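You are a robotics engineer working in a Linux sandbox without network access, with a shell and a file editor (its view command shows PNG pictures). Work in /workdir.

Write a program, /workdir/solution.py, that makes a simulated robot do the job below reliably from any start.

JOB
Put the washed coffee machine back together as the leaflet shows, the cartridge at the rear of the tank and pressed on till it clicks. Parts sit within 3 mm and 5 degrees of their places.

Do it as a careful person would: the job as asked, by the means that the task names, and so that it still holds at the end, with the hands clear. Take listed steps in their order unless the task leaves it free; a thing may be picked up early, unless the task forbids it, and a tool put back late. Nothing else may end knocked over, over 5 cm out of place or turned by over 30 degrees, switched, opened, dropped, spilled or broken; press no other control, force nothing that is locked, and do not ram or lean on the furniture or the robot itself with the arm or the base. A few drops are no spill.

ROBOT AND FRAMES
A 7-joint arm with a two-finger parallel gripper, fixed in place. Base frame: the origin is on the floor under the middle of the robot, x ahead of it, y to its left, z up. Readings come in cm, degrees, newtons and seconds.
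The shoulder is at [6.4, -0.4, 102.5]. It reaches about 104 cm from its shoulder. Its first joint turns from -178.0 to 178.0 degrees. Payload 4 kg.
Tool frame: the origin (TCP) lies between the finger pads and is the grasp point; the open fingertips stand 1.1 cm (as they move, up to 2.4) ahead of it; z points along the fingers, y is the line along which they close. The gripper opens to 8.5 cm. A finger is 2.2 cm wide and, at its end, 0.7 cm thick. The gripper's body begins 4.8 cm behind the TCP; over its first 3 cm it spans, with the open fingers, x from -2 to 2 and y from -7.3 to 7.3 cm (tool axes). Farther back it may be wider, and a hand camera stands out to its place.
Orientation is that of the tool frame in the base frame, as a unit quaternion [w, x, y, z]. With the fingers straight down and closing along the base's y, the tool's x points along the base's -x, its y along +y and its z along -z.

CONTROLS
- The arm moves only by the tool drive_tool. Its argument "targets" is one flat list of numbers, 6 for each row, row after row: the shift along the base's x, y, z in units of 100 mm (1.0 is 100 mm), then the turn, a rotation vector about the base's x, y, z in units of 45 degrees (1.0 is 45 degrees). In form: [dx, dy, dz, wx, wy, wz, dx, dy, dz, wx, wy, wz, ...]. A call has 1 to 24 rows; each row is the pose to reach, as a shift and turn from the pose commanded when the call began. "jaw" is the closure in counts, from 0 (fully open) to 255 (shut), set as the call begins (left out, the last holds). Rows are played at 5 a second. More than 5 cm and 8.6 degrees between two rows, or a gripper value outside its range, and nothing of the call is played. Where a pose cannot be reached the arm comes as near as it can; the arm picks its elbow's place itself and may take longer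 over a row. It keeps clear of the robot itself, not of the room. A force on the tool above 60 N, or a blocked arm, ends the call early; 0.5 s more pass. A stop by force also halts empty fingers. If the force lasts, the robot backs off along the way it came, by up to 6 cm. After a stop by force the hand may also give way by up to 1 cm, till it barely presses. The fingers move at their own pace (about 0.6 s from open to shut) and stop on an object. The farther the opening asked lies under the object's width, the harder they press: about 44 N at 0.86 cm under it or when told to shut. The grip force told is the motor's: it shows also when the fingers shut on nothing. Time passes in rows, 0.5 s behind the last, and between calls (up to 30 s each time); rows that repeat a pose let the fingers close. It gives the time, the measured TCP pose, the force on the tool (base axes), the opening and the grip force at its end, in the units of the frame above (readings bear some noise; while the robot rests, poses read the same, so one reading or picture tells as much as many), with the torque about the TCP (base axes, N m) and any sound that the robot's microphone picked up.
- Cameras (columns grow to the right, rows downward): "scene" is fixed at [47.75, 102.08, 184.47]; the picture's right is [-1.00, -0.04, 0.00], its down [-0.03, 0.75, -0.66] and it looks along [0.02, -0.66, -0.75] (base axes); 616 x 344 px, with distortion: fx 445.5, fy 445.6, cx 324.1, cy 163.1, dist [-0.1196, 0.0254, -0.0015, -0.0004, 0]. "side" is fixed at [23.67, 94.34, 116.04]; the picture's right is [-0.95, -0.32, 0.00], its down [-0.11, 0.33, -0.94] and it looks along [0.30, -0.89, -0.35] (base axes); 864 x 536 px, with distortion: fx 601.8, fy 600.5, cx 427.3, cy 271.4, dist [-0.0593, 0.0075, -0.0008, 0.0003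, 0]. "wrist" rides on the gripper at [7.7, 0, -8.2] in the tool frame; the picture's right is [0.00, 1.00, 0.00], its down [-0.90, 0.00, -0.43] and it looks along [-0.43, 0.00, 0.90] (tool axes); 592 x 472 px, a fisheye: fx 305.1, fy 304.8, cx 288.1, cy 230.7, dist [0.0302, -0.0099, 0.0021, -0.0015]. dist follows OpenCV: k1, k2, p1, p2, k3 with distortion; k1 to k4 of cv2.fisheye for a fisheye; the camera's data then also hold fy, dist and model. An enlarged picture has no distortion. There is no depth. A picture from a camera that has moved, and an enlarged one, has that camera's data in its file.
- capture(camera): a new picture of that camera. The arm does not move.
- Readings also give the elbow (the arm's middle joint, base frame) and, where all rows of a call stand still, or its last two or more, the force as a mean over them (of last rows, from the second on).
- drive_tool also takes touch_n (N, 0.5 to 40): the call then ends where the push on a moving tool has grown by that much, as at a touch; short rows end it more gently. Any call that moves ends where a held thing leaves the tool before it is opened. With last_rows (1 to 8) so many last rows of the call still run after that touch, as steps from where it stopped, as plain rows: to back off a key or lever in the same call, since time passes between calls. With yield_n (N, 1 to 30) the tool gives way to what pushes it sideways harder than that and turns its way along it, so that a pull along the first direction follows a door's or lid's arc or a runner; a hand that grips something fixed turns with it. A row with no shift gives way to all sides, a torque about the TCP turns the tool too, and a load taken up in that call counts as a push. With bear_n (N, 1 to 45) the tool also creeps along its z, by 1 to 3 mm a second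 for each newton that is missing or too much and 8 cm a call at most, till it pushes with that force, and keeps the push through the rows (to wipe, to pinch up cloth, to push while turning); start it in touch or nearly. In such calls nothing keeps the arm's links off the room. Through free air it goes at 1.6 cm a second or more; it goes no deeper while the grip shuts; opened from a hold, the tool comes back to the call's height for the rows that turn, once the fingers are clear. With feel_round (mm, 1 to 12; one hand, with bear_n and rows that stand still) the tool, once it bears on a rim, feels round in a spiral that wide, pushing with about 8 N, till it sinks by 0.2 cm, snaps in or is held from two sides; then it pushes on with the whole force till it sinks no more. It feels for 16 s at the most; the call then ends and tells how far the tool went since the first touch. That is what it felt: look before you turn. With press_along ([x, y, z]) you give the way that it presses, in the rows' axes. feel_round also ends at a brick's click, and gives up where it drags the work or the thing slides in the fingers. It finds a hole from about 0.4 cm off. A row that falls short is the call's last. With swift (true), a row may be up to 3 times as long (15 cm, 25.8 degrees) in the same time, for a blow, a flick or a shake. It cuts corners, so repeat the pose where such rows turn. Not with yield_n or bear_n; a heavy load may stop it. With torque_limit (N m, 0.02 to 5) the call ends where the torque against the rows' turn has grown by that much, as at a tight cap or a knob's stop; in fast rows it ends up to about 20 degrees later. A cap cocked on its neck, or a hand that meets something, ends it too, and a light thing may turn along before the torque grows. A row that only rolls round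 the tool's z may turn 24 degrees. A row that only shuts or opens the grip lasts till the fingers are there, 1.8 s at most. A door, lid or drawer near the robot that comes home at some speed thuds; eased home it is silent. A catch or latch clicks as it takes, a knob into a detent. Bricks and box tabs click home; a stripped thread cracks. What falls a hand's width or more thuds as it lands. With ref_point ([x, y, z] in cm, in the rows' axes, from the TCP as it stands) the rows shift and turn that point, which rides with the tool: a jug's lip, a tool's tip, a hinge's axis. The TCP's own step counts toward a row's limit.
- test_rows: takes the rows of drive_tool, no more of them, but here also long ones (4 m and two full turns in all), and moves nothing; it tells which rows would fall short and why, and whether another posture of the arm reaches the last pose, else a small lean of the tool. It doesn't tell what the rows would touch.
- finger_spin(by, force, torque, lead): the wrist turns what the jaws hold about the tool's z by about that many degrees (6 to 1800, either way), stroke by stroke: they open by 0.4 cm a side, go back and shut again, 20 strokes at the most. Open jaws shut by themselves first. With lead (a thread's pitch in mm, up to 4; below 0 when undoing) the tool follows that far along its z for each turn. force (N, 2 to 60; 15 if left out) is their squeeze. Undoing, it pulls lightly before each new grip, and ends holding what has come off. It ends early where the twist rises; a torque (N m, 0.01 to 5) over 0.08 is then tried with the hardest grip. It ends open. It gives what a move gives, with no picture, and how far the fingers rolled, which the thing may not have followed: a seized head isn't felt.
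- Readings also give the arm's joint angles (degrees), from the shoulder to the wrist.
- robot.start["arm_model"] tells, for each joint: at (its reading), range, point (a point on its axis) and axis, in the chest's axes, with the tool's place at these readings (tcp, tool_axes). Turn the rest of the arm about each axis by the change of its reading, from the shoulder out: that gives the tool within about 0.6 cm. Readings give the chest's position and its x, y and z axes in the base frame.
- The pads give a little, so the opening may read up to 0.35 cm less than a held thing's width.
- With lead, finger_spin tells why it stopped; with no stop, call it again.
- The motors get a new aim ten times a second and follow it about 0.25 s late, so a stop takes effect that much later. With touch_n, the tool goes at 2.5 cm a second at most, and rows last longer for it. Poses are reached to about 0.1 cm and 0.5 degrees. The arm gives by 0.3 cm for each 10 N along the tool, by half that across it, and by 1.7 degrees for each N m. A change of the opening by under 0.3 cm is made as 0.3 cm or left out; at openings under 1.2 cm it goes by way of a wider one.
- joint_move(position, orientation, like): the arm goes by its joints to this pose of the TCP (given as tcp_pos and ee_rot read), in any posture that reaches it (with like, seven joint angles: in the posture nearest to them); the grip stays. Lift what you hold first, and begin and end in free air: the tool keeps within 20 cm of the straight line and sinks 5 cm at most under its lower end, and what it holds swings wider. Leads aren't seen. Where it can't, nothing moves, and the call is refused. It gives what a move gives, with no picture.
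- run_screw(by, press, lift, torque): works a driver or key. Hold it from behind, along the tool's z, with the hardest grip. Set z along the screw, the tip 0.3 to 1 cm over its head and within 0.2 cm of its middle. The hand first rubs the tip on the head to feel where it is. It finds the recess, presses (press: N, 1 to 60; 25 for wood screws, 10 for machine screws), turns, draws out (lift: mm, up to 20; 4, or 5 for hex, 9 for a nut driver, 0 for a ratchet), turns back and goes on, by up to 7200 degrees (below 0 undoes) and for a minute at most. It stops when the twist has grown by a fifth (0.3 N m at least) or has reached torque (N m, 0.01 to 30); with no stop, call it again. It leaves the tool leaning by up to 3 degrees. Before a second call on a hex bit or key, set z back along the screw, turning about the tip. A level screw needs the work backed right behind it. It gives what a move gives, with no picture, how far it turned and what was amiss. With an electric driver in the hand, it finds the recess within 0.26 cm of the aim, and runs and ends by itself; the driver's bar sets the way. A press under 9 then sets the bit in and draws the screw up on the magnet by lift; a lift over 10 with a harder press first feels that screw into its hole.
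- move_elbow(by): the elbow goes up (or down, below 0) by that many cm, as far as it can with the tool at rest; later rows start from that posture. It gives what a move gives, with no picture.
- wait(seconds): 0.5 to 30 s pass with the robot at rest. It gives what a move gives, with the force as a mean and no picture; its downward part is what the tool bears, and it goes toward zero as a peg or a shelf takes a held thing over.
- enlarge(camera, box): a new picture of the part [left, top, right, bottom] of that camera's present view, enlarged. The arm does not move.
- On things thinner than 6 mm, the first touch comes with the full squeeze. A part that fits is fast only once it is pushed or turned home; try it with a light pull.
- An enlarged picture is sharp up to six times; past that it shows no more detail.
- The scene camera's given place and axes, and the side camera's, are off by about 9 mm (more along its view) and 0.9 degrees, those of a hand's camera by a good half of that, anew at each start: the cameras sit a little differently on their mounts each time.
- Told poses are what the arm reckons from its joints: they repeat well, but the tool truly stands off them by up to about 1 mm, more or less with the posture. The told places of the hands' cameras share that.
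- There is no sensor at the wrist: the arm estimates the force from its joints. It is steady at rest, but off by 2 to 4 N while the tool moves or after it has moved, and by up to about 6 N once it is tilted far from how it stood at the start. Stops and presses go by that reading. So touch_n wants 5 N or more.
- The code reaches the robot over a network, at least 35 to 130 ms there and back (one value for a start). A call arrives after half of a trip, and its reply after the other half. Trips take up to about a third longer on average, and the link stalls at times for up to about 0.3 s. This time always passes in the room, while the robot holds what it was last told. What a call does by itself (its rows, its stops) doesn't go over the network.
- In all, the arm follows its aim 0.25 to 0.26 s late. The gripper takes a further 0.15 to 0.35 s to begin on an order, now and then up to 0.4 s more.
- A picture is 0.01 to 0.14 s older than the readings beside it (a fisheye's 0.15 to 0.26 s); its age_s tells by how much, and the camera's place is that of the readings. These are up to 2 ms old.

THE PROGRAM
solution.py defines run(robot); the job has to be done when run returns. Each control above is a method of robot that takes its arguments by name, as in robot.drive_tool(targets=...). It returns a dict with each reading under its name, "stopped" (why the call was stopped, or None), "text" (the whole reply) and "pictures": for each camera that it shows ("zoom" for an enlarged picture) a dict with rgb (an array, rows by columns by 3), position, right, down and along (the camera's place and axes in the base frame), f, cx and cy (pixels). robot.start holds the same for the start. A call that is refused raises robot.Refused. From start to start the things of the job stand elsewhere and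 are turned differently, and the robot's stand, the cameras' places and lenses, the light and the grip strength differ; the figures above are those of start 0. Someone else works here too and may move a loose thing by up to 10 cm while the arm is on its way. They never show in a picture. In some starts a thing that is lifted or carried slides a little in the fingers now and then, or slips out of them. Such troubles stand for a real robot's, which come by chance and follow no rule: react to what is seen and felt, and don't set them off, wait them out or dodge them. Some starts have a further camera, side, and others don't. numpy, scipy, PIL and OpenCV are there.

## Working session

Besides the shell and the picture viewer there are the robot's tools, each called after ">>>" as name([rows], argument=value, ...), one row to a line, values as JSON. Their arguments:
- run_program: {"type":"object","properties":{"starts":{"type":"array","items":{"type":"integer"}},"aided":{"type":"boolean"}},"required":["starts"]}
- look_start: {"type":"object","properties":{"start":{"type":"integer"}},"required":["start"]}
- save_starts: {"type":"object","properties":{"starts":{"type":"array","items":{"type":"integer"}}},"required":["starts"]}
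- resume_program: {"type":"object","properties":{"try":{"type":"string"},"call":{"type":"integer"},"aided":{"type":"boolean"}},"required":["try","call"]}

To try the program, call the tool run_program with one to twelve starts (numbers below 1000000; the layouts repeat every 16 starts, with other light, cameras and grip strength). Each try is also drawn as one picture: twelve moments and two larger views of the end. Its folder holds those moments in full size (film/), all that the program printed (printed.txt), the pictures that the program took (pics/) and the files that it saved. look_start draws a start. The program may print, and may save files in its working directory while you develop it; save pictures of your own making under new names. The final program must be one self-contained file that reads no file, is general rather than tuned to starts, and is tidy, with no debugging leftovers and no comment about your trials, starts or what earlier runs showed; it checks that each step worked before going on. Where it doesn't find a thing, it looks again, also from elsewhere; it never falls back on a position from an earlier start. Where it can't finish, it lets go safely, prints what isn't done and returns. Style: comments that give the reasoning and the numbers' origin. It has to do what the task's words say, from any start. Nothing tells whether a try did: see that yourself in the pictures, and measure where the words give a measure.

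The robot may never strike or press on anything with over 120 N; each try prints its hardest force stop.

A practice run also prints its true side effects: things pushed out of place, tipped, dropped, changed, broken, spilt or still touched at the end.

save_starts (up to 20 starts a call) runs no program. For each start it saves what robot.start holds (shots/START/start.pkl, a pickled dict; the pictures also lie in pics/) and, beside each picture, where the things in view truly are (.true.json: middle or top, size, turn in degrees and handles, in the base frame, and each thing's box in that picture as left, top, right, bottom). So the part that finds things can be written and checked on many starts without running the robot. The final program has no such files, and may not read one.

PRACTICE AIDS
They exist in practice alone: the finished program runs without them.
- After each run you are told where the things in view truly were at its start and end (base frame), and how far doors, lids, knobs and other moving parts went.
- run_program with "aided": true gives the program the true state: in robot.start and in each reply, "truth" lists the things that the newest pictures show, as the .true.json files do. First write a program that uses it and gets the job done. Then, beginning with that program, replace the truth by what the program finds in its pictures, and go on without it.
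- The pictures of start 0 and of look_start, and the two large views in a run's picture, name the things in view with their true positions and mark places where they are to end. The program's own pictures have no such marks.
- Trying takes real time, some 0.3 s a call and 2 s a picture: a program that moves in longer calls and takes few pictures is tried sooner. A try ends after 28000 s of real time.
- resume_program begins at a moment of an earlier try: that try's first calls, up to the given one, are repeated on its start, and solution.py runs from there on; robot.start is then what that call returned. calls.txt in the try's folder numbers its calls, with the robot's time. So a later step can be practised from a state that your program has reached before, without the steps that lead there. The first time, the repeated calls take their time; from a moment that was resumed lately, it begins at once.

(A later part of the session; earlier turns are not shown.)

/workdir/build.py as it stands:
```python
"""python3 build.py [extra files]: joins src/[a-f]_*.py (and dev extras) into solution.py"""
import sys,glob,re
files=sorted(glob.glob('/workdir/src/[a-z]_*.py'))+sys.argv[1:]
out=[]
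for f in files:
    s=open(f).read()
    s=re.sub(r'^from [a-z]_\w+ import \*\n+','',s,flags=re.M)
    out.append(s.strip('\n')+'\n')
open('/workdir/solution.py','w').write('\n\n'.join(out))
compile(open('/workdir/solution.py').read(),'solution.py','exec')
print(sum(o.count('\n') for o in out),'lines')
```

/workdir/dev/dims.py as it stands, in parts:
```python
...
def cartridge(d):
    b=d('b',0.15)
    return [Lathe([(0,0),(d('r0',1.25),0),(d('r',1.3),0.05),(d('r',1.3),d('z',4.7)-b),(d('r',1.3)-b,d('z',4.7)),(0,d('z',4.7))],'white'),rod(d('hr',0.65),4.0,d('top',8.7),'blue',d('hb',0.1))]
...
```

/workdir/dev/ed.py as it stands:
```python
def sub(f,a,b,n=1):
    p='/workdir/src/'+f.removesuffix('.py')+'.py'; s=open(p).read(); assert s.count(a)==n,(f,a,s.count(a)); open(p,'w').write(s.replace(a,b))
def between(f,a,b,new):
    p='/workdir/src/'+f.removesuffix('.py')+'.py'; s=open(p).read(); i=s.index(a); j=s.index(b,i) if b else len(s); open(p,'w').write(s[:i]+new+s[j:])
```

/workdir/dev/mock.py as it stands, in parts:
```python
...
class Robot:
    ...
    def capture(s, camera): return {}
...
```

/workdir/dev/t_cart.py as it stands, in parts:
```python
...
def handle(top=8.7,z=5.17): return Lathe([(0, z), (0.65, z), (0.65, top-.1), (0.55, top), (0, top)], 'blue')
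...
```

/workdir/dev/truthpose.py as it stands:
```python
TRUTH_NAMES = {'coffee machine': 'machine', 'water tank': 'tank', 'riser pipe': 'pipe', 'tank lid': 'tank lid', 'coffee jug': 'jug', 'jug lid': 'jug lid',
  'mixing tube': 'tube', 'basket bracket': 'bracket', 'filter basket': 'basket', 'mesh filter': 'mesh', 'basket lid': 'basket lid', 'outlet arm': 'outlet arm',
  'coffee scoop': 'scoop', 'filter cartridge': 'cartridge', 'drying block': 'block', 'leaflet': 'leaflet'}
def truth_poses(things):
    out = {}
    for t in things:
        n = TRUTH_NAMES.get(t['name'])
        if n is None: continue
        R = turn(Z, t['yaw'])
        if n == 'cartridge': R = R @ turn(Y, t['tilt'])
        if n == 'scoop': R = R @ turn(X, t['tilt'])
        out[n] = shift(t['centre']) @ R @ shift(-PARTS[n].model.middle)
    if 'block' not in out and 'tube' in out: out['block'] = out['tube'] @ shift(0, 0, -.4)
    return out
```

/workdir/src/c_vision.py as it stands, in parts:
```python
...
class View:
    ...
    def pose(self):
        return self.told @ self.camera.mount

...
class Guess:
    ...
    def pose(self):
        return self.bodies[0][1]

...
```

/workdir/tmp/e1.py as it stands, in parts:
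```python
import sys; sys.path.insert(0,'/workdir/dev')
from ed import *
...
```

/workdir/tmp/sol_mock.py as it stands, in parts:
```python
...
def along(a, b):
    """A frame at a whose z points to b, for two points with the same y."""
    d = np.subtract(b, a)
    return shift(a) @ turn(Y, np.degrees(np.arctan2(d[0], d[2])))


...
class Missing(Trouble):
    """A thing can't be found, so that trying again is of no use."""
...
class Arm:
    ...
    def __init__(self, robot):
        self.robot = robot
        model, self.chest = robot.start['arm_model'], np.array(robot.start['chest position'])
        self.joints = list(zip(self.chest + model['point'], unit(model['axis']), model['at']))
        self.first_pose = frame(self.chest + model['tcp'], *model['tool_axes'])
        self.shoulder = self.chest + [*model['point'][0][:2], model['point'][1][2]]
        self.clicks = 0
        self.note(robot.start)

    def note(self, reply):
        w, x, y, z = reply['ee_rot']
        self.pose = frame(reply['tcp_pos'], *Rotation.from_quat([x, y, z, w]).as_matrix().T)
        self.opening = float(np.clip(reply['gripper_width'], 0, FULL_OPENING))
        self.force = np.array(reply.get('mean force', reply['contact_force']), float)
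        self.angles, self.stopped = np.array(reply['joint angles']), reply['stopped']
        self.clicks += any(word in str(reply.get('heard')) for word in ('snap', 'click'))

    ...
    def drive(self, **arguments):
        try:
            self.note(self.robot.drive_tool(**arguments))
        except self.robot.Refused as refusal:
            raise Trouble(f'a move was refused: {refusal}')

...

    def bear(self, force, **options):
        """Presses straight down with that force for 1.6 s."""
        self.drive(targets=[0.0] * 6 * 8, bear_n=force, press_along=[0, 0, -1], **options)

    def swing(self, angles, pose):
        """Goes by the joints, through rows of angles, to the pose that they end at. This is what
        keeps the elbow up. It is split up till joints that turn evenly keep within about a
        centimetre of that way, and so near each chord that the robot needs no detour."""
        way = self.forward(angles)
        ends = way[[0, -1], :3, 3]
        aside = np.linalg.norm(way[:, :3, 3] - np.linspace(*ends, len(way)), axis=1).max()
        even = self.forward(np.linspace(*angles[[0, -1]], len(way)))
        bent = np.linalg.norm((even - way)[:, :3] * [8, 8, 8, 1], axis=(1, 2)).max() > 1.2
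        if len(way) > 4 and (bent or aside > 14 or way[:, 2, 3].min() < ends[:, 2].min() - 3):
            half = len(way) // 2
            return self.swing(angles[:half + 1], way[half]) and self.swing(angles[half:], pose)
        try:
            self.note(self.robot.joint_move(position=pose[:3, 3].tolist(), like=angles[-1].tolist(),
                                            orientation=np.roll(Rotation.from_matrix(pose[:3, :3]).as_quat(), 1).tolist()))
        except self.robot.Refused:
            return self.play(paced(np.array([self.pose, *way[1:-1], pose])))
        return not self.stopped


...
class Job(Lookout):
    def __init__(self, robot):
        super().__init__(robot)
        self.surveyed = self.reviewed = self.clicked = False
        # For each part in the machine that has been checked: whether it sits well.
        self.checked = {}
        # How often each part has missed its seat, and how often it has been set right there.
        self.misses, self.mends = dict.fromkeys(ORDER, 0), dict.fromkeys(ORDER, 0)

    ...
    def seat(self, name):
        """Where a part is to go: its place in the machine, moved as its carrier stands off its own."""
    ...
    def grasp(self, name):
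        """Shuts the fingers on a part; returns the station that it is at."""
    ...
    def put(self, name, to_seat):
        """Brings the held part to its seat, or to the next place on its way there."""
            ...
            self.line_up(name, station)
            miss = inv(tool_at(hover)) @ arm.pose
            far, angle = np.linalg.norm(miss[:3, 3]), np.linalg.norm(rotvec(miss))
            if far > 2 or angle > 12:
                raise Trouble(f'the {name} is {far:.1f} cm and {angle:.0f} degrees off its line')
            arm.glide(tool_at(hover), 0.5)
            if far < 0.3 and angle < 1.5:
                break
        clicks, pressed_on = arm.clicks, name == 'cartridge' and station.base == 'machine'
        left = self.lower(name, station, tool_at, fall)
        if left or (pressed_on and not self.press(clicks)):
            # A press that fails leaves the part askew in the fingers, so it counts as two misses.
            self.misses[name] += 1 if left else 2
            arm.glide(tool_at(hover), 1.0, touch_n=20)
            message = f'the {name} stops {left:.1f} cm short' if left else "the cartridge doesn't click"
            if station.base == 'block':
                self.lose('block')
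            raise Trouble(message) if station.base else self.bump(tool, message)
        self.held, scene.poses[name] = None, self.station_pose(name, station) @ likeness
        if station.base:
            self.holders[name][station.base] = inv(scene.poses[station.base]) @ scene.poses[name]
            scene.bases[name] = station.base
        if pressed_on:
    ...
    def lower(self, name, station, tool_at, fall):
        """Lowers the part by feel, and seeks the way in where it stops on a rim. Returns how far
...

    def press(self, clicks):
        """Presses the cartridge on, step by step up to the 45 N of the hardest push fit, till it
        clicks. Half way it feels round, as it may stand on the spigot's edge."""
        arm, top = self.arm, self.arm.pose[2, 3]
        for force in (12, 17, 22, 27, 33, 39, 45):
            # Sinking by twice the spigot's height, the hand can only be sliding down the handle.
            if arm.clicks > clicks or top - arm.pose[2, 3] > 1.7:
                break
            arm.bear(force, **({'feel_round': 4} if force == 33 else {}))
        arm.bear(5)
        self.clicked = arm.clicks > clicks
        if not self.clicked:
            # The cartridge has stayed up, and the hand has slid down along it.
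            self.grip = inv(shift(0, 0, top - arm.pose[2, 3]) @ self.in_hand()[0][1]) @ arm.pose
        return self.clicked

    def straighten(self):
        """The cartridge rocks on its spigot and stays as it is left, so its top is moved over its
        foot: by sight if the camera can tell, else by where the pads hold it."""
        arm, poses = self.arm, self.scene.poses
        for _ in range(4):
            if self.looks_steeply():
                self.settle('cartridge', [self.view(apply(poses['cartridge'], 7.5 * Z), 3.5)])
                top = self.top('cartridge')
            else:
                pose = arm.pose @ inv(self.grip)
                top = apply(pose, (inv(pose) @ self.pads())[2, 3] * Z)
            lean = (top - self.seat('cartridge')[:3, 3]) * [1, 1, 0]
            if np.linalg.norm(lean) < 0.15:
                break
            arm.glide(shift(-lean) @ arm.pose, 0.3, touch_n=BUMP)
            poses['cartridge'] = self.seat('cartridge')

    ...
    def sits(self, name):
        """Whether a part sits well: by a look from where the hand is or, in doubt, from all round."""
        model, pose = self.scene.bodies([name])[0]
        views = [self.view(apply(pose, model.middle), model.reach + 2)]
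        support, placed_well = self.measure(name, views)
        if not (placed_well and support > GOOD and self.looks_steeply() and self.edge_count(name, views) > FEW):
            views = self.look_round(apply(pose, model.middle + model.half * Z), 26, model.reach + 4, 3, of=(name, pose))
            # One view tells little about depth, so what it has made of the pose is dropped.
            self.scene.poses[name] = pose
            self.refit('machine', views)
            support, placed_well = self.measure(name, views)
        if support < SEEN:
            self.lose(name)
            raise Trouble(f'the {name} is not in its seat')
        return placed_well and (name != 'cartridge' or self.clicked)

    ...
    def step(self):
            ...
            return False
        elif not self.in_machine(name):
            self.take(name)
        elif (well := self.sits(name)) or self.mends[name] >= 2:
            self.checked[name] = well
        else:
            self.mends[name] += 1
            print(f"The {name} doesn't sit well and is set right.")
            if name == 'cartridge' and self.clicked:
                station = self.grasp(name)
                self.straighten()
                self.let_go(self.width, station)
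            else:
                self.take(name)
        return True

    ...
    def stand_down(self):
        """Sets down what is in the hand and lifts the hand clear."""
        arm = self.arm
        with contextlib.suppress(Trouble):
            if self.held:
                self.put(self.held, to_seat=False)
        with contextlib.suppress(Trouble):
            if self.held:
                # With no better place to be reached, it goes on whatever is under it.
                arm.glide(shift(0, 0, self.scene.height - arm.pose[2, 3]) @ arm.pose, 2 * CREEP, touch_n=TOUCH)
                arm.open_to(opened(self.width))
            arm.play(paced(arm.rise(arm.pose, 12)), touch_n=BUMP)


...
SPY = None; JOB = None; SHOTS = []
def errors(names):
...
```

```bash
cd /workdir/dev; grep -n "clicks\|clicked" ../src/*.py *.py | grep -v "^t_"; cat > /tmp/e.py <<'E'
import sys; sys.path.insert(0,'/workdir/dev')
from ed import *
sub('d_arm','        self.clicks = 0\n','        self.clicked = False\n')
sub('d_arm','        self.clicks += any(','        self.clicked |= any(')
between('d_arm','    def bear(self','    def swing(','''    def bear(self, force, aside=(0, 0), **options):
        """Presses straight down with that force for 1.6 s, that far (cm) aside of where the tool is."""
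        row = [float(aside[0]) / 10, float(aside[1]) / 10, 0.0, 0.0, 0.0, 0.0]
        self.drive(targets=row * 8, bear_n=force, press_along=[0, 0, -1], **options)

''')
sub('h_job','self.surveyed = self.reviewed = self.clicked = False','self.surveyed = self.reviewed = False')
sub('h_job','''        clicks, pressed_on = arm.clicks, name == 'cartridge' and station.base == 'machine'
        left = self.lower(name, station, tool_at, fall)
        if left or (pressed_on and not self.press(clicks)):
''','''        pressed_on = name == 'cartridge' and station.base == 'machine'
        arm.clicked &= not pressed_on
        left = self.lower(name, station, tool_at, fall)
        if left or (pressed_on and not self.press()):
''')
sub('h_job','''else "the cartridge doesn't click"''','''else "the cartridge doesn't go on"''')
between('h_job','    def press(self','    def straighten(','''    def press(self):
        """Presses the cartridge on, step by step up to the 45 N of the hardest push fit, till it clicks.
        Tells whether it may be home: then it mustn't be lifted, as the tank would come along."""
        arm, start = self.arm, self.arm.pose.copy()
        for force in (12, 17, 22, 27, 31, 35, 40, 45):
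            sunk = (start - arm.pose)[2, 3]
            # Sinking by twice the spigot's height, the hand can only be sliding down the handle.
            if arm.clicked or sunk > 1.7:
                break
            if force == 27 and sunk < 0.15:
                # It doesn't give at all, so it stands on the spigot's edge.
                arm.bear(force, feel_round=4)
                start[:2, 3] = arm.pose[:2, 3]
            else:
                # The arm gives sideways under the push, which would cock the cartridge.
                arm.bear(force, (start - arm.pose)[:2, 3])
        for force in (10, 4)[arm.clicked:]:
            arm.bear(force)
        return arm.clicked or (start - arm.pose)[2, 3] > 0.6

''')
sub('h_job',"(name != 'cartridge' or self.clicked)","(name != 'cartridge' or self.arm.clicked)")
sub('h_job','''            if name == 'cartridge' and self.clicked:
                station = self.grasp(name)
                self.straighten()
''','''            if name == 'cartridge' and (self.arm.clicked or (self.scene.poses[name] - self.seat(name))[2, 3] < 0.35):
                station = self.grasp(name)
                self.press()
                self.straighten()
''')
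sub('h_job','''        with contextlib.suppress(Trouble):
            if self.held:
                self.put(self.held, to_seat=False)
''','''        with contextlib.suppress(Trouble):
            if self.held and {'machine', 'block'} <= set(self.scene.poses):
                self.put(self.held, to_seat=False)
''')
E
python3 /tmp/e.py; cat ../src/f_plan.py
```

```text
../src/d_arm.py:69:        self.clicks = 0
../src/d_arm.py:78:        self.clicks += any(word in str(reply.get('heard')) for word in ('snap', 'click'))
../src/h_job.py:22:        self.surveyed = self.reviewed = self.clicked = False
../src/h_job.py:200:        clicks, pressed_on = arm.clicks, name == 'cartridge' and station.base == 'machine'
../src/h_job.py:202:        if left or (pressed_on and not self.press(clicks)):
../src/h_job.py:289:    def press(self, clicks):
../src/h_job.py:291:        clicks. Half way it feels round, as it may stand on the spigot's edge."""
../src/h_job.py:295:            if arm.clicks > clicks or top - arm.pose[2, 3] > 1.7:
../src/h_job.py:299:        self.clicked = arm.clicks > clicks
../src/h_job.py:300:        if not self.clicked:
../src/h_job.py:303:        return self.clicked
../src/h_job.py:355:        return placed_well and (name != 'cartridge' or self.clicked)
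../src/h_job.py:400:            if name == 'cartridge' and self.clicked:
from e_scene import *


# ----------------------------------------------------------------------------------------
# Choosing grips. A part has to be held in a way that suits both where it lies and where it is
# to go. Where there is none, it is set down on the way and taken again.
# ----------------------------------------------------------------------------------------
# The open fingers stand this far off each side of a part: three times the camera's usual error.
# Where room is short, as in the machine, less has to do.
GAP, TIGHT_GAP = 0.5, 0.3
# The hand comes in along its fingers from this far, where the camera sees past their tips.
APPROACH = 6.0
# How far the fingertips pass a site, how far it is off the pads' middle line, and the cost of that.
BITES = [(2.0, 0, 0), (1.3, 0, 0.1), (0.8, 0, 0.3), (0.5, 0, 0.7),
         (0.8, 0.5, 0.7), (0.8, -0.5, 0.7), (0.45, 0.6, 1.3), (0.45, -0.6, 1.3), (0.35, 0.8, 2.0), (0.35, -0.8, 2.0)]
# Setting a part down and taking it again costs as much as a poor grip.
REGRIP = 3.0
# A part that slips nearer than this (cm) to the table's front edge may bounce or roll over it.
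INLAND = 18.0
# Where the wrist camera sits and the way that it looks, in the tool's frame.
EYE, SIGHT = np.array([7.7, 0, -8.2]), np.array([-0.43, 0, 0.9])


def opened(width, gap=GAP):
    return min(round(width + 2 * gap, 1), FULL_OPENING)


def hands(openings):
    """The hand's balls for each of these openings."""
    return np.array([hand_balls(round(float(opening), 1)) for opening in openings])


@functools.lru_cache(maxsize=None)
def grips(name):
    """All the ways to hold a part: tool poses in its frame, their widths and their costs."""
    part, found = PARTS[name], []
    for site in part.sites:
        z = unit(np.cross(site.across, np.cross(-Z if abs(site.across[2]) < 0.9 else X, site.across)))
        poses, costs = zip(*[(frame(site.point, np.cross(y, z), y, z) @ turn(Y, lean)
                              @ shift(side, 0, bite - fingertip(site.width)), site.cost + cost)
                             for y in (site.across, -site.across) for lean in range(0, 360, 10)
                             for bite, side, cost in BITES])
        poses, costs = np.array(poses), np.array(costs)
        # Nothing but the pads may touch the part, neither on the way in nor while they shut.
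        for opening, back in [(site.width + 0.4, 0)] + [(opened(site.width), back) for back in (0, 1.5, 3, APPROACH)]:
            balls = placed(shift(0, 0, site.headroom) @ poses @ shift(0, 0, -back), hand_balls(round(opening, 1)))
            free = gaps_to(part.model, np.eye(4), balls, 0.3).min(-1) > (0.25 if back else 0.1)
            poses, costs = poses[free], costs[free]
        found.append((poses, np.full(len(poses), site.width), costs))
    return [np.concatenate(column) for column in zip(*found)]


class Station:
    """A place for a part, in its `base` or on the table; it comes in straight down by `depth`.
    `cost` holds what each grip (a column) costs there in each way that the hand may stand (a
    row). At first that is `extra` and the strain on the arm; `check` adds the nearness of other things.
    With `tilts`, a choice of poses at that place, the part is left there to fall over."""

    def __init__(self, planner, pose, base=None, depth=0.0, extra=0.0, tilts=None):
        self.planner, self.pose, self.base, self.depth, self.tilts = planner, pose, base, depth, tilts
        self.approach, self.gap = (APPROACH / 2, TIGHT_GAP) if base == 'machine' else (APPROACH, planner.gap)
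        if base == 'block' and planner.name == 'scoop':
            # Its bowl, 2.4 cm wider than its handle, has to slide down between the fingers.
            self.gap += 1.2
        falls = np.arange(0, planner.part.fall + 0.1, 0.5) if base else [0]
        likenesses = planner.part.likenesses()
        if planner.name == 'pipe' and not base:
            # Its ends are alike, so where it lies either may become its top.
            likenesses = [*likenesses, *(shift(2 * planner.part.model.middle) @ turn(X, 180) @ likenesses)]
        self.ways = [(shift(0, 0, fall) @ pose @ tilt @ likeness, roll, fall) for tilt in tilts or [np.eye(4)]
                     for likeness in likenesses for roll in planner.rolls for fall in falls]
        self.seated = np.array([fall == 0 for _, _, fall in self.ways])
        tools = np.array([self.tool(way, slice(None)) for way in range(len(self.ways))])
        _, _, up = np.moveaxis(tools[..., 2, :3], -1, 0)
        tips = tools[..., 2, 3] + up * fingertip(planner.widths) - 1.1 * np.abs(tools[..., 2, 0])
        likely = (up < 0.1) & (tips > planner.scene.height + 0.1)
        tools, arm = tools[likely], planner.arm
        self.cost = np.full(likely.shape, np.inf, np.float32)
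        # An upright hand sees and feels best, and a camera that looks up can't line a part up with its holder.
        blind = np.maximum(angle_between(tools[:, :3, :3] @ SIGHT, -Z) - 65, 0) * bool(base)
        self.cost[likely] = (np.max([arm.strain(poses) for poses in (tools, *self.ends(tools))], 0) + (blind / 15) ** 2
                             + (angle_between(tools[:, :3, 2], -Z) / 60) ** 2 + shunning(tools, planner.scene.failed))
        if base == 'machine' and planner.name == 'basket lid':
            # It meets the leaning basket with its back edge first, and would swing in pads that close across the machine.
            self.cost[likely] += (tools[:, :3, 1] @ pose[:3, 1]) ** 2
        self.cost += np.array([[(roll / 6) ** 2 + 0.7 * fall + extra] for _, roll, fall in self.ways])
        self.checked = ~np.isfinite(self.cost).any(0)

    def tool(self, way, grip):
        pose, roll, _ = self.ways[way]
        return pose @ self.planner.grips[grip] @ shift(0, 0, 1.5) @ turn(X, roll) @ shift(0, 0, -1.5)

    def ends(self, tools):
        """Where the hand is, clear of the station, without the part and with it."""
        return tools @ shift(0, 0, -self.approach), shift(0, 0, self.depth + 1.2) @ tools

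    def check(self, chosen):
        planner = self.planner
        ways, columns = np.nonzero(np.isfinite(self.cost[:, chosen]))
        columns = chosen[columns]
        tools = np.array([self.tool(way, grip) for way, grip in zip(ways, columns)])
        shut, wide = hands(planner.widths[columns]), hands(opened(w, self.gap) for w in planner.widths[columns])
        back, above = self.ends(tools)
        gaps = np.full(len(tools), 1.5)
        for poses, balls in ((tools, wide), (tools, shut), (tools @ shift(0, 0, -2), wide), (back, wide),
                             (shift(0, 0, self.depth / 2) @ tools, shut), (above, shut)):
            free = gaps > 0.2
            # The table is flat and its height is known well, so the hand may go nearer to it.
            gaps[free] = np.minimum(gaps[free], planner.scene.clearance(
                arm_balls(planner.arm, poses[free], balls[free]), [planner.name], 1.5, table_spare=0.6))
        # A part that slides the last of the way must not land on the hand.
        falling = ~self.seated[ways]
        if falling.any():
            after = np.array([inv(pose) @ shift(0, 0, fall) for pose, _, fall in self.ways])[ways[falling]] @ tools[falling]
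            room = np.min([gaps_to(planner.part.model, np.eye(4), placed(after @ shift(0, 0, -out), wide[falling]), 1).min(-1)
                           for out in (0, 1.5, 3)], 0)
            gaps[falling] *= room > 0.15
        self.cost[ways, columns] += np.where(gaps > 0.2, 2 * (1 - gaps / 1.5) ** 2, np.inf)
        if self.base and len(ways):
            # The camera should see the part as it waits over its holder; its line of sight is a row of balls.
            middle = apply(self.pose, planner.part.model.middle) + (self.depth + 1.2) * Z
            sight = np.linspace(placed(above, np.array([[*EYE, 0.3]]))[:, 0], [*middle, 0.3], 30, axis=1)
            self.cost[ways, columns] += 2.5 * (planner.scene.clearance(sight, [planner.name], 0.5) < 0)
        self.checked[chosen] = True


class Planner:
    """Finds the cheapest way to get a part to its seat, from where it lies or, with `held` (the
    tool's pose in its frame, and the width), from the hand."""

    def __init__(self, arm, scene, name, held=None):
        self.arm, self.scene, self.name, self.part, self.held = arm, scene, name, PARTS[name], held
        self.grips, self.widths, self.costs = grips(name)
        self.block = scene.poses.get('block')
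        if held:
            self.grips, self.widths, self.costs = (
                np.concatenate([[own], rest]) for own, rest in zip((*held, 0), grips(name)))

    def next_step(self, seat, to_seat=True):
        """The station that the hand goes to next, the part's pose and the tool's there, and the
        grip's width. Without `to_seat` the part is set down on the way in any case."""
        for self.total, self.path in self.plans(seat, to_seat):
            if self.path:
                station, grip = self.path[0]
                way = np.where(station.seated | bool(self.held), station.cost[:, grip], np.inf).argmin()
                if not station.base:
                    station.pose = station.ways[way][0]
                return station, station.ways[way][0], station.tool(way, grip), self.widths[grip], self.grips[grip]
        raise NoGrip(f'no grip gets the {self.name} to its place')

    def plans(self, seat, to_seat):
        """The best plan by ever more daring means; its steps are None where there is none."""
        # Rolling the hand about its x gains reach, but the part has to tip as it is taken or let go.
        for self.gap, self.rolls in ((GAP, [0]), (TIGHT_GAP, [0, -2, 2]), (GAP, [0, -4, 4, -8, 8, -14, 14])):
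            start = None if self.held else self.present()
            goal = Station(self, seat, 'machine', self.part.depth)
            best = self.cheapest(start, goal, []) if to_seat else (np.inf, None)
            if best[0] > 2.5 * REGRIP:
                best = min(best, self.cheapest(start, goal, self.stopovers(), to_seat), key=lambda plan: plan[0])
            yield best
        # A part that has fallen over may be beyond that. It is then set down on an edge, as nearly
        # the right way up as the hand can bring it, and falls the rest of the way.
        part, self.rolls = self.part, [0]
        down = -part.rests[0][2, :3] @ part.likenesses()[:, :3, :3]
        fallen = 180 if self.held else angle_between(down @ start.pose[:3, :3].T, -Z).min()
        for spot, _, _ in sorted(self.free_spots(), key=lambda place: -place[1])[:1]:
            for tilt in np.arange(15, fallen - 10, 15):
                tilts = [part.grounded(turn(Z, yaw) @ part.rests[0] @ turn(radial(side), tilt))
                         for yaw in range(0, 360, 45) for side in (range(0, 360, 45) if part.turns else [90])]
                yield self.cheapest(start, Station(self, shift(spot), tilts=tilts), [])

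    def present(self):
        base = self.scene.bases.get(self.name)
        return Station(self, self.scene.poses[self.name], base, {'machine': self.part.depth, 'block': BLOCK_DEPTH}.get(base, 0))

    def free_spots(self):
        """The four best free places on the table in easy reach, each with the room that there is round
        it and what it is worse by than the first."""
        scene, part = self.scene, self.part
        x, y = np.meshgrid(np.arange(-46, 47, 2.0), np.arange(-28, 15, 2.0))
        spots = apply(scene.table, np.column_stack([x.ravel(), y.ravel(), np.ones(x.size)]))
        radius = np.linalg.norm(spots[:, :2] - self.arm.shoulder[:2], axis=1)
        room = np.full(len(spots), 14.0)
        for model, pose in scene.bodies(without=[self.name]):
            room = np.minimum(room, gaps_to(model, pose, np.column_stack([spots, 0 * radius]), 14))
        # The longer a part is carried, the likelier it is to slip on the way.
        here = scene.poses.get(self.name, self.arm.pose)
        carried = sum(np.linalg.norm(spots[:, :2] - pose[:2, 3], axis=1) for pose in (here, scene.poses['machine']))
        inland = np.minimum(y.ravel() + TABLE_HALF[1], INLAND)
        merit = np.where(room > np.linalg.norm(part.model.half[:2]) + 2.5,
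                         np.minimum(room, 10) + inland / 2 - np.abs(radius - 50) / 3 - carried / 6, -np.inf)
        found, most = [], merit.max()
        while len(found) < 4 and np.isfinite(merit.max()):
            best = merit.argmax()
            found.append((spots[best] - Z, room[best], (most - merit[best]) / 4))
            merit[np.linalg.norm(spots - spots[best], axis=1) < 12] = -np.inf
        return found

    def stopovers(self):
        """The part's steady rests on the free spots, and the hole in the block that suits it."""
        scene, part, stations = self.scene, self.part, []
        for (spot, room, worse), rest in itertools.product(self.free_spots(), part.rests[:part.steady]):
            turns = part.turns if abs(rest[2, 2]) > 0.99 else 1
            if room > np.abs(apply(rest, part.model.points)[:, :2]).max() + 2.5:
                stations += [Station(self, shift(spot) @ turn(Z, yaw) @ rest, extra=worse)
                             for yaw in (np.arange(0, 360 / turns, 45) if turns else [0])]
        if self.name in BLOCK_HOLES and 'block' in scene.poses:
            stations += [Station(self, scene.poses['block'] @ BLOCK_HOLES[self.name] @ turn(Z, yaw), 'block', BLOCK_DEPTH)
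                         for yaw in (range(0, 360, 30) if part.turns else [0])]
        return stations

    def cheapest(self, start, goal, stopovers, to_seat=True):
        """The cost and the (station, grip) steps of the best plan with up to two stopovers. Plans
        are made on what is known, and what they rely on is then checked, till one holds."""
        stations = [goal, *stopovers] + [start] * (not self.held)
        first = np.where(np.arange(len(self.grips)) == 0, 0, np.inf)

        def rows(station):
            # Unchecked grips are expected to cost a little more, or all would be checked in turn.
            return np.array([station.cost.min(0), station.cost[station.seated].min(0)]) + 0.7 * ~station.checked

        put, take = table = np.stack([rows(station) for station in stations], 1)
        between = slice(1, 1 + len(stopovers))
        while True:
            # onward[n][s, g]: the cost from bringing the part to station s in grip g, with n stopovers left.
            onward = []
            left = np.r_[0, np.full(len(stopovers), np.inf)]
            for _ in range(3):
                onward.append(put[:len(left)] + self.costs + left[:, None])
                left[1:] = REGRIP + (take[between] + onward[-1].min(0)).min(1)
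            if not to_seat:
                onward[-1][0] = np.inf
            path, through = [], []
            here, taking = start, (first if self.held else take[-1])
            total = np.min(taking + onward[-1].min(0))
            if not np.isfinite(total):
                return np.inf, None
            for ahead in onward[::-1]:
                costs = taking + ahead
                index, grip = np.unravel_index(costs.argmin(), costs.shape)
                for station in filter(None, (here, stations[index])):
                    path.append((station, grip))
                    through.append(costs[index])
                here, taking = stations[index], take[index]
                if here is goal:
                    break
            if all(station.checked[grip] for station, grip in path):
                return total, path
            for (station, grip), costs in zip(path, through):
                if not station.checked[grip]:
                    order = np.argsort(costs)
                    station.check(order[~station.checked[order] & np.isfinite(costs[order])][:16])
                    table[:, stations.index(station)] = rows(station)
```

```bash
cd /workdir/dev; cat > /tmp/e.py <<'E'
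import sys; sys.path.insert(0,'/workdir/dev')
from ed import *
sub('h_job',"if self.held and {'machine', 'block'} <= set(self.scene.poses):","if self.held and 'machine' in self.scene.poses:")
sub('h_job','''        for force in (10, 4)[arm.clicked:]:
            arm.bear(force)
''','''        arm.bear(5)
''')
E
python3 /tmp/e.py
cat > stopcart.py <<'E'
_step = Job.step
def step(self):
    if 'cartridge' in self.checked: raise Missing('dev stop')
    return _step(self)
Job.step = step
def verdict():
    SPY.capture(camera='wrist')
    return errors(['cartridge']) + str(JOB.checked)
E
cd ..; cat mocks; grep -n "click\|snap\|bear" dev/mock.py; timeout 570 ./mocks 2 2; cat tmp/mocks.txt
```

```text
#!/bin/sh
# mocks FROM TO : kinematic mock on these seeds (>=100 shuffled), summary in tmp/mocks.txt
cd /workdir; python3 build.py dev/truthpose.py dev/spy.py >/dev/null; cp solution.py tmp/sol_mock.py
seq $1 $2 | SOL=/workdir/tmp/sol_mock.py OMP_NUM_THREADS=1 xargs -P 2 -I{} sh -c 'python3 dev/mock.py {} 2>&1 | grep -vE "^\[[0-9]+\] *$|cpu|together again" | sort | uniq -c | sort -k2 | cut -c1-150 | tail -5 | sed "s/^/{}: /"; grep -q "Trying\|Stopping\|Trace" tmp/mock{}/log.txt || rm -f tmp/mock{}/shots.pkl' > tmp/mocks.txt
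44:        return s.reply(**({'heard': 'snap'} if o.get('bear_n', 0) > 20 else {}))
2:       1 2 calls 328 pics 155 sim 714 real 57
```

```bash
cd /workdir; python3 build.py dev/truthpose.py dev/spy.py dev/stopcart.py
```

```text
2708 lines
```

>>> run_program(starts=[1142,1123,1126,1121,1135,1139,1114,1116], aided=true)

```text
start 1142: the program ran to its end; ended at 268 s after 135 calls; force stops 0; side effects: none; picture: runs/031_start1142/film.png
truly, at the start (base frame, cm): coffee machine middle [67.3, 10.4, 82.5], turned 92.0 degrees; water tank middle [83.9, 12.7, 79.0], turned -13.0 degrees; riser pipe middle [49.9, 41.8, 80.2], turned -96.0 degrees; tank lid middle [86.4, 30.0, 75.2], turned -83.0 degrees; coffee jug middle [75.8, -11.3, 78.0], turned -78.0 degrees; jug lid middle [67.5, -42.5, 75.1], turned -105.0 degrees; mixing tube middle [49.2, 34.8, 78.6], turned -96.0 degrees; basket bracket middle [54.0, -11.6, 75.4], turned -92.0 degrees; filter basket middle [49.6, -31.3, 77.0], turned 144.0 degrees; mesh filter middle [64.2, -9.7, 76.3], turned 85.0 degrees; basket lid middle [67.5, -25.7, 75.8], turned 170.0 degrees; outlet arm middle [51.5, 10.5, 75.2], turned -134.0 degrees; coffee scoop middle [54.0, 20.8, 74.9], turned -62.0 degrees; filter cartridge middle [64.6, 35.7, 75.3], turned 75.0 degrees
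truly, at the end (base frame, cm): coffee machine middle [67.3, 10.4, 82.5], turned 92.0 degrees; water tank middle [67.5, 1.9, 90.0], turned 92.0 degrees; riser pipe middle [49.9, 41.8, 80.2], turned -96.0 degrees; tank lid middle [86.4, 30.0, 75.2], turned -83.0 degrees; coffee jug middle [75.8, -11.3, 78.0], turned -78.0 degrees; jug lid middle [67.5, -42.5, 75.1], turned -105.0 degrees; mixing tube middle [49.2, 34.8, 78.6], turned -96.0 degrees; basket bracket middle [54.0, -11.6, 75.4], turned -92.0 degrees; filter basket middle [49.6, -31.3, 77.0], turned 144.0 degrees; mesh filter middle [64.2, -9.7, 76.3], turned 85.0 degrees; basket lid middle [67.5, -25.7, 75.8], turned 170.0 degrees; outlet arm middle [51.5, 10.5, 75.2], turned -134.0 degrees; coffee scoop middle [54.0, 20.8, 74.9], turned -62.0 degrees; filter cartridge middle [64.3, 1.7, 89.8], turned -163.0 degrees; leaflet middle [96.1, -17.1, 87.3], turned -90.0 degrees
truly, parts that move: microwave start button slides from 0 (shut) to 2 (open) mm: -0 at the start, -0 to -0 on the way, -0 at the end
[133] Stopping: dev stop.
[134] Not done: pipe, tank lid, jug, jug lid, tube, bracket, basket, mesh, basket lid, scoop, outlet arm.
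[135] cartridge: d[ 0.04  0.1  -0.03] yaw 0.0 tilt 0.6/0{'tank': True, 'cartridge': True}
[135] calls 135 time 268.4 cpu 44

start 1123: the program ran to its end; ended at 307 s after 156 calls; force stops 0; side effects: none; picture: runs/031_start1123/film.png
truly, at the start (base frame, cm): coffee machine middle [69.2, 29.6, 82.5], turned -41.0 degrees; water tank middle [58.2, 47.9, 79.0], turned -60.0 degrees; riser pipe middle [29.5, 34.4, 80.2], turned -49.0 degrees; tank lid middle [47.3, 55.0, 75.2], turned -109.0 degrees; coffee jug middle [86.3, 11.6, 78.0], turned -52.0 degrees; jug lid middle [98.2, 5.9, 75.1], turned 136.0 degrees; mixing tube middle [34.2, 29.2, 78.6], turned -49.0 degrees; basket bracket middle [60.1, 4.7, 75.4], turned -45.0 degrees; filter basket middle [71.7, -7.2, 77.0], turned -40.0 degrees; mesh filter middle [67.1, 11.3, 76.3], turned -46.0 degrees; basket lid middle [88.8, -10.7, 75.8], turned -68.0 degrees; outlet arm middle [52.6, 21.8, 75.2], turned -41.0 degrees; coffee scoop middle [47.2, 11.9, 74.9], turned -31.0 degrees; filter cartridge middle [46.2, 39.3, 75.3], turned 59.0 degrees
truly, at the end (base frame, cm): coffee machine middle [69.2, 29.6, 82.5], turned -41.0 degrees; water tank middle [62.7, 35.1, 90.0], turned -41.0 degrees; riser pipe middle [29.5, 34.4, 80.2], turned -49.0 degrees; tank lid middle [47.3, 55.0, 75.2], turned -109.0 degrees; coffee jug middle [86.3, 11.6, 78.0], turned -52.0 degrees; jug lid middle [98.2, 5.9, 75.1], turned 136.0 degrees; mixing tube middle [34.2, 29.2, 78.6], turned -49.0 degrees; basket bracket middle [60.1, 4.7, 75.4], turned -45.0 degrees; filter basket middle [71.7, -7.2, 77.0], turned -40.0 degrees; mesh filter middle [67.1, 11.3, 76.3], turned -46.0 degrees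; basket lid middle [88.8, -10.7, 75.8], turned -68.0 degrees; outlet arm middle [52.6, 21.8, 75.2], turned -41.0 degrees; coffee scoop middle [47.2, 11.9, 74.9], turned -31.0 degrees; filter cartridge middle [64.8, 37.5, 89.8], turned -127.0 degrees
[154] Stopping: dev stop.
[155] Not done: pipe, tank lid, jug, jug lid, tube, bracket, basket, mesh, basket lid, scoop, outlet arm.
[156] cartridge: d[ 0.09  0.07 -0.28] yaw 0.0 tilt 0.6/0{'tank': True, 'cartridge': True}
[156] calls 156 time 307.0 cpu 49

start 1126: the program ran to its end; ended at 263 s after 132 calls; force stops 0; side effects: none; picture: runs/031_start1126/film.png
truly, at the start (base frame, cm): coffee machine middle [67.3, 10.4, 82.5], turned 92.0 degrees; water tank middle [83.9, 12.6, 79.0], turned -13.0 degrees; riser pipe middle [49.9, 41.8, 80.2], turned -96.0 degrees; tank lid middle [86.4, 30.0, 75.2], turned -83.0 degrees; coffee jug middle [75.8, -11.3, 78.0], turned -78.0 degrees; jug lid middle [67.5, -42.5, 75.1], turned -105.0 degrees; mixing tube middle [49.2, 34.8, 78.6], turned -96.0 degrees; basket bracket middle [54.0, -11.6, 75.4], turned -92.0 degrees; filter basket middle [49.6, -31.3, 77.0], turned 144.0 degrees; mesh filter middle [64.2, -9.7, 76.3], turned 85.0 degrees; basket lid middle [67.5, -25.7, 75.8], turned 170.0 degrees; outlet arm middle [51.5, 10.4, 75.2], turned -134.0 degrees; coffee scoop middle [54.0, 20.8, 74.9], turned -62.0 degrees; filter cartridge middle [64.7, 35.7, 75.3], turned 75.0 degrees
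truly, at the end (base frame, cm): coffee machine middle [67.3, 10.4, 82.5], turned 92.0 degrees; water tank middle [67.5, 1.9, 90.0], turned 92.0 degrees; riser pipe middle [49.9, 41.8, 80.2], turned -96.0 degrees; tank lid middle [86.4, 30.0, 75.2], turned -83.0 degrees; coffee jug middle [75.8, -11.3, 78.0], turned -78.0 degrees; jug lid middle [67.5, -42.5, 75.1], turned -105.0 degrees; mixing tube middle [49.2, 34.8, 78.6], turned -96.0 degrees; basket bracket middle [54.0, -11.6, 75.4], turned -92.0 degrees; filter basket middle [49.6, -31.3, 77.0], turned 144.0 degrees; mesh filter middle [64.2, -9.7, 76.3], turned 85.0 degrees; basket lid middle [67.5, -25.7, 75.8], turned 170.0 degrees; outlet arm middle [51.5, 10.4, 75.2], turned -134.0 degrees; coffee scoop middle [54.0, 20.8, 74.9], turned -62.0 degrees; filter cartridge middle [64.3, 1.8, 89.7], turned -158.0 degrees; leaflet middle [96.1, -17.2, 87.3], turned -90.0 degrees
truly, parts that move: microwave start button slides from 0 (shut) to 2 (open) mm: -0 at the start, -0 to -0 on the way, -0 at the end
[130] Stopping: dev stop.
[131] Not done: pipe, tank lid, jug, jug lid, tube, bracket, basket, mesh, basket lid, scoop, outlet arm.
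[132] cartridge: d[-0.01 -0.09 -0.04] yaw 0.0 tilt 0.1/0{'tank': True, 'cartridge': True}
[132] calls 132 time 262.9 cpu 44

start 1121: the program ran to its end; ended at 271 s after 132 calls; force stops 0; side effects: none; picture: runs/031_start1121/film.png
truly, at the start (base frame, cm): coffee machine middle [68.8, 2.3, 82.5], turned -96.0 degrees; water tank middle [67.3, 22.6, 79.0], turned -90.0 degrees; riser pipe middle [53.5, 34.5, 80.2], turned -90.0 degrees; tank lid middle [81.0, 28.3, 75.2], turned 31.0 degrees; coffee jug middle [74.2, -25.2, 78.0], turned -87.0 degrees; jug lid middle [74.7, -41.6, 75.1], turned -76.0 degrees; mixing tube middle [53.5, 27.5, 78.6], turned -90.0 degrees; basket bracket middle [50.4, -11.5, 75.4], turned 165.0 degrees; filter basket middle [50.9, -25.0, 77.0], turned -78.0 degrees; mesh filter middle [63.7, -18.9, 76.3], turned -89.0 degrees; basket lid middle [55.7, -39.3, 75.8], turned 5.0 degrees; outlet arm middle [53.9, 4.6, 75.2], turned 107.0 degrees; coffee scoop middle [57.6, 35.6, 74.9], turned 17.0 degrees; filter cartridge middle [62.8, 41.8, 75.3], turned 93.0 degrees
truly, at the end (base frame, cm): coffee machine middle [68.8, 2.3, 82.5], turned -96.0 degrees; water tank middle [69.6, 10.8, 90.0], turned -96.0 degrees; riser pipe middle [53.5, 34.5, 80.2], turned -90.0 degrees; tank lid middle [81.0, 28.3, 75.2], turned 31.0 degrees; coffee jug middle [74.2, -25.2, 78.0], turned -87.0 degrees; jug lid middle [74.7, -41.6, 75.1], turned -76.0 degrees; mixing tube middle [53.5, 27.5, 78.6], turned -90.0 degrees; basket bracket middle [50.4, -11.5, 75.4], turned 165.0 degrees; filter basket middle [50.9, -25.0, 77.0], turned -78.0 degrees; mesh filter middle [63.7, -18.9, 76.3], turned -89.0 degrees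; basket lid middle [55.7, -39.3, 75.8], turned 5.0 degrees; outlet arm middle [53.9, 4.6, 75.2], turned 107.0 degrees; coffee scoop middle [57.6, 35.6, 74.9], turned 17.0 degrees; filter cartridge middle [72.8, 10.4, 89.8], turned 165.0 degrees; drying block middle [53.5, 27.5, 75.6], turned -90.0 degrees
truly, parts that move: microwave start button slides from 0 (shut) to 2 (open) mm: -0 at the start, -0 to -0 on the way, -0 at the end
[130] Stopping: dev stop.
[131] Not done: pipe, tank lid, jug, jug lid, tube, bracket, basket, mesh, basket lid, scoop, outlet arm.
[132] cartridge: d[ 0.07  0.02 -0.11] yaw 0.0 tilt 0.4/0{'tank': True, 'cartridge': True}
[132] calls 132 time 270.8 cpu 52

start 1135: the program ran to its end; ended at 340 s after 156 calls; force stops 0; side effects: none; picture: runs/031_start1135/film.png
truly, at the start (base frame, cm): coffee machine middle [79.1, 16.9, 82.5], turned -1.0 degrees; water tank middle [65.7, 32.5, 79.0], turned -149.0 degrees; riser pipe middle [50.7, 38.3, 80.2], turned -95.0 degrees; tank lid middle [71.3, 50.3, 75.2], turned -40.0 degrees; coffee jug middle [70.8, -21.0, 78.0], turned -67.0 degrees; jug lid middle [74.4, -40.6, 75.1], turned -56.0 degrees; mixing tube middle [50.1, 31.3, 78.6], turned -95.0 degrees; basket bracket middle [65.5, -0.7, 75.4], turned 20.0 degrees; filter basket middle [43.8, -12.1, 77.0], turned 35.0 degrees; mesh filter middle [57.5, -15.0, 76.3], turned -103.0 degrees; basket lid middle [52.7, -38.3, 75.8], turned 56.0 degrees; outlet arm middle [53.5, 8.3, 75.2], turned -98.0 degrees; coffee scoop middle [40.4, 20.0, 74.9], turned -49.0 degrees; filter cartridge middle [56.1, 51.4, 75.3], turned 101.0 degrees; drying block middle [50.1, 31.3, 75.6], turned -95.0 degrees
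truly, at the end (base frame, cm): coffee machine middle [79.1, 16.9, 82.5], turned -1.0 degrees; water tank middle [70.5, 17.0, 90.0], turned -1.0 degrees; riser pipe middle [50.7, 38.3, 80.2], turned -95.0 degrees; tank lid middle [71.3, 50.3, 75.2], turned -40.0 degrees; coffee jug middle [70.8, -21.0, 78.0], turned -67.0 degrees; jug lid middle [74.4, -40.6, 75.1], turned -56.0 degrees; mixing tube middle [50.1, 31.3, 78.6], turned -95.0 degrees; basket bracket middle [65.5, -0.7, 75.4], turned 20.0 degrees; filter basket middle [43.8, -12.1, 77.0], turned 35.0 degrees; mesh filter middle [57.5, -15.0, 76.3], turned -103.0 degrees; basket lid middle [52.7, -38.3, 75.8], turned 56.0 degrees; outlet arm middle [53.5, 8.3, 75.2], turned -98.0 degrees; coffee scoop middle [40.4, 20.0, 74.9], turned -49.0 degrees; filter cartridge middle [70.5, 20.2, 89.8], turned -76.0 degrees
truly, parts that move: microwave start button slides from 0 (shut) to 2 (open) mm: -0 at the start, -0 to -0 on the way, -0 at the end
[154] Stopping: dev stop.
[155] Not done: pipe, tank lid, jug, jug lid, tube, bracket, basket, mesh, basket lid, scoop, outlet arm.
[156] cartridge: d[ 0.06 -0.02 -0.17] yaw 0.0 tilt 1.0/1{'tank': True, 'cartridge': True}
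[156] calls 156 time 340.1 cpu 47

start 1139: the program ran to its end; ended at 356 s after 178 calls; force stops 0; side effects: none; picture: runs/031_start1139/film.png
truly, at the start (base frame, cm): coffee machine middle [69.2, 29.6, 82.5], turned -41.0 degrees; water tank middle [58.2, 47.9, 79.0], turned -60.0 degrees; riser pipe middle [29.5, 34.4, 80.2], turned -49.0 degrees; tank lid middle [47.3, 55.0, 75.2], turned -109.0 degrees; coffee jug middle [86.3, 11.6, 78.0], turned -52.0 degrees; jug lid middle [98.2, 5.9, 75.1], turned 136.0 degrees; mixing tube middle [34.2, 29.2, 78.6], turned -49.0 degrees; basket bracket middle [60.1, 4.7, 75.4], turned -45.0 degrees; filter basket middle [71.7, -7.2, 77.0], turned -40.0 degrees; mesh filter middle [67.1, 11.3, 76.3], turned -46.0 degrees; basket lid middle [88.8, -10.7, 75.8], turned -68.0 degrees; outlet arm middle [52.6, 21.8, 75.2], turned -41.0 degrees; coffee scoop middle [47.2, 11.9, 74.9], turned -31.0 degrees; filter cartridge middle [46.2, 39.3, 75.3], turned 59.0 degrees
truly, at the end (base frame, cm): coffee machine middle [69.2, 29.6, 82.5], turned -41.0 degrees; water tank middle [62.8, 35.0, 90.0], turned -41.0 degrees; riser pipe middle [29.5, 34.4, 80.2], turned -49.0 degrees; tank lid middle [47.3, 55.0, 75.2], turned -109.0 degrees; coffee jug middle [86.3, 11.6, 78.0], turned -52.0 degrees; jug lid middle [98.2, 5.9, 75.1], turned 136.0 degrees; mixing tube middle [34.2, 29.2, 78.6], turned -49.0 degrees; basket bracket middle [60.1, 4.7, 75.4], turned -45.0 degrees; filter basket middle [71.7, -7.2, 77.0], turned -40.0 degrees; mesh filter middle [67.1, 11.3, 76.3], turned -46.0 degrees; basket lid middle [88.8, -10.7, 75.8], turned -68.0 degrees; outlet arm middle [52.6, 21.8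, 75.2], turned -41.0 degrees; coffee scoop middle [47.2, 11.9, 74.9], turned -31.0 degrees; filter cartridge middle [64.9, 37.4, 89.8], turned -133.0 degrees; drying block middle [34.2, 29.2, 75.6], turned -49.0 degrees
[45] Trying again: the tank is not where it was.
[176] Stopping: dev stop.
[177] Not done: pipe, tank lid, jug, jug lid, tube, bracket, basket, mesh, basket lid, scoop, outlet arm.
[178] cartridge: d[ 0.08  0.02 -0.13] yaw 0.0 tilt 0.5/0{'tank': True, 'cartridge': True}
[178] calls 178 time 356.0 cpu 52

start 1114: the program ran to its end; ended at 291 s after 151 calls; force stops 0; side effects: none; picture: runs/031_start1114/film.png
truly, at the start (base frame, cm): coffee machine middle [59.4, -6.3, 82.5], turned -92.0 degrees; water tank middle [59.0, 15.4, 79.0], turned -98.0 degrees; riser pipe middle [42.6, 33.8, 80.2], turned -98.0 degrees; tank lid middle [72.1, 31.0, 75.2], turned 95.0 degrees; coffee jug middle [63.6, -32.6, 78.0], turned -172.0 degrees; jug lid middle [66.9, -45.8, 75.1], turned -67.0 degrees; mixing tube middle [41.7, 26.9, 78.6], turned -98.0 degrees; basket bracket middle [40.5, -17.8, 75.4], turned -147.0 degrees; filter basket middle [44.6, -32.5, 77.0], turned -70.0 degrees; mesh filter middle [42.3, 1.2, 76.3], turned -84.0 degrees; basket lid middle [52.9, -45.1, 75.8], turned -96.0 degrees; outlet arm middle [75.8, 15.7, 75.2], turned 81.0 degrees; coffee scoop middle [49.8, 13.2, 74.9], turned -3.0 degrees; filter cartridge middle [65.9, 40.6, 75.3], turned -52.0 degrees
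truly, at the end (base frame, cm): coffee machine middle [59.4, -6.3, 82.5], turned -92.0 degrees; water tank middle [59.6, 2.2, 90.0], turned -92.0 degrees; riser pipe middle [42.6, 33.8, 80.2], turned -98.0 degrees; tank lid middle [72.1, 31.0, 75.2], turned 95.0 degrees; coffee jug middle [63.6, -32.6, 78.0], turned -172.0 degrees; jug lid middle [66.9, -45.8, 75.1], turned -67.0 degrees; mixing tube middle [41.7, 26.9, 78.6], turned -98.0 degrees; basket bracket middle [40.5, -17.8, 75.4], turned -147.0 degrees; filter basket middle [44.6, -32.5, 77.0], turned -70.0 degrees; mesh filter middle [42.3, 1.2, 76.3], turned -84.0 degrees; basket lid middle [52.9, -45.1, 75.8], turned -96.0 degrees; outlet arm middle [75.8, 15.7, 75.2], turned 81.0 degrees; coffee scoop middle [49.8, 13.2, 74.9], turned -3.0 degrees; filter cartridge middle [62.9, 2.1, 89.8], turned 178.0 degrees; leaflet middle [86.4, -19.8, 87.3], turned -94.0 degrees
truly, parts that move: microwave start button slides from 0 (shut) to 2 (open) mm: -0 at the start, -0 to -0 on the way, -0 at the end
[104] HEARD 104 thud cartridge
[105] Trying again: the cartridge has slipped out of the fingers.
[149] Stopping: dev stop.
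[150] Not done: pipe, tank lid, jug, jug lid, tube, bracket, basket, mesh, basket lid, scoop, outlet arm.
[151] cartridge: d[-0.04 -0.01 -0.1 ] yaw 0.0 tilt 0.8/0{'tank': True, 'cartridge': True}
[151] calls 151 time 290.7 cpu 45

start 1116: the program ran to its end; ended at 331 s after 154 calls; force stops 0; side effects: none; picture: runs/031_start1116/film.png
truly, at the start (base frame, cm): coffee machine middle [67.9, 17.8, 82.5], turned -89.0 degrees; water tank middle [74.8, 36.7, 79.0], turned -98.0 degrees; riser pipe middle [50.2, 52.2, 80.2], turned -85.0 degrees; tank lid middle [65.5, 57.1, 75.2], turned 8.0 degrees; coffee jug middle [76.6, -3.3, 78.0], turned 8.0 degrees; jug lid middle [65.5, -34.3, 75.1], turned -176.0 degrees; mixing tube middle [50.9, 45.2, 78.6], turned -85.0 degrees; basket bracket middle [51.9, -0.4, 75.4], turned -91.0 degrees; filter basket middle [52.3, -19.1, 77.0], turned 108.0 degrees; mesh filter middle [63.0, -0.4, 76.3], turned -95.0 degrees; basket lid middle [72.4, -16.9, 75.8], turned -99.0 degrees; outlet arm middle [51.7, 23.2, 75.2], turned -140.0 degrees; coffee scoop middle [48.4, 35.6, 75.1], turned -166.0 degrees; filter cartridge middle [62.0, 42.1, 75.3], turned 67.0 degrees
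truly, at the end (base frame, cm): coffee machine middle [67.9, 17.8, 82.5], turned -89.0 degrees; water tank middle [67.7, 26.3, 90.0], turned -89.0 degrees; riser pipe middle [50.2, 52.2, 80.2], turned -85.0 degrees; tank lid middle [65.5, 57.1, 75.2], turned 8.0 degrees; coffee jug middle [76.6, -3.3, 78.0], turned 8.0 degrees; jug lid middle [65.5, -34.3, 75.1], turned -176.0 degrees; mixing tube middle [50.9, 45.2, 78.6], turned -85.0 degrees; basket bracket middle [51.9, -0.4, 75.4], turned -91.0 degrees; filter basket middle [52.3, -19.1, 77.0], turned 108.0 degrees; mesh filter middle [63.0, -0.4, 76.3], turned -95.0 degrees; basket lid middle [72.4, -16.9, 75.8], turned -99.0 degrees; outlet arm middle [51.7, 23.2, 75.2], turned -140.0 degrees; coffee scoop middle [48.4, 35.6, 75.1], turned -166.0 degrees; filter cartridge middle [70.9, 26.4, 89.8], turned -164.0 degrees; drying block middle [50.9, 45.2, 75.6], turned -85.0 degrees
truly, parts that move: microwave start button slides from 0 (shut) to 2 (open) mm: -0 at the start, -0 to -0 on the way, -0 at the end
[152] Stopping: dev stop.
[153] Not done: pipe, tank lid, jug, jug lid, tube, bracket, basket, mesh, basket lid, scoop, outlet arm.
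[154] cartridge: d[-0.01  0.01 -0.08] yaw 0.0 tilt 0.6/1{'tank': True, 'cartridge': True}
[154] calls 154 time 331.2 cpu 56
```

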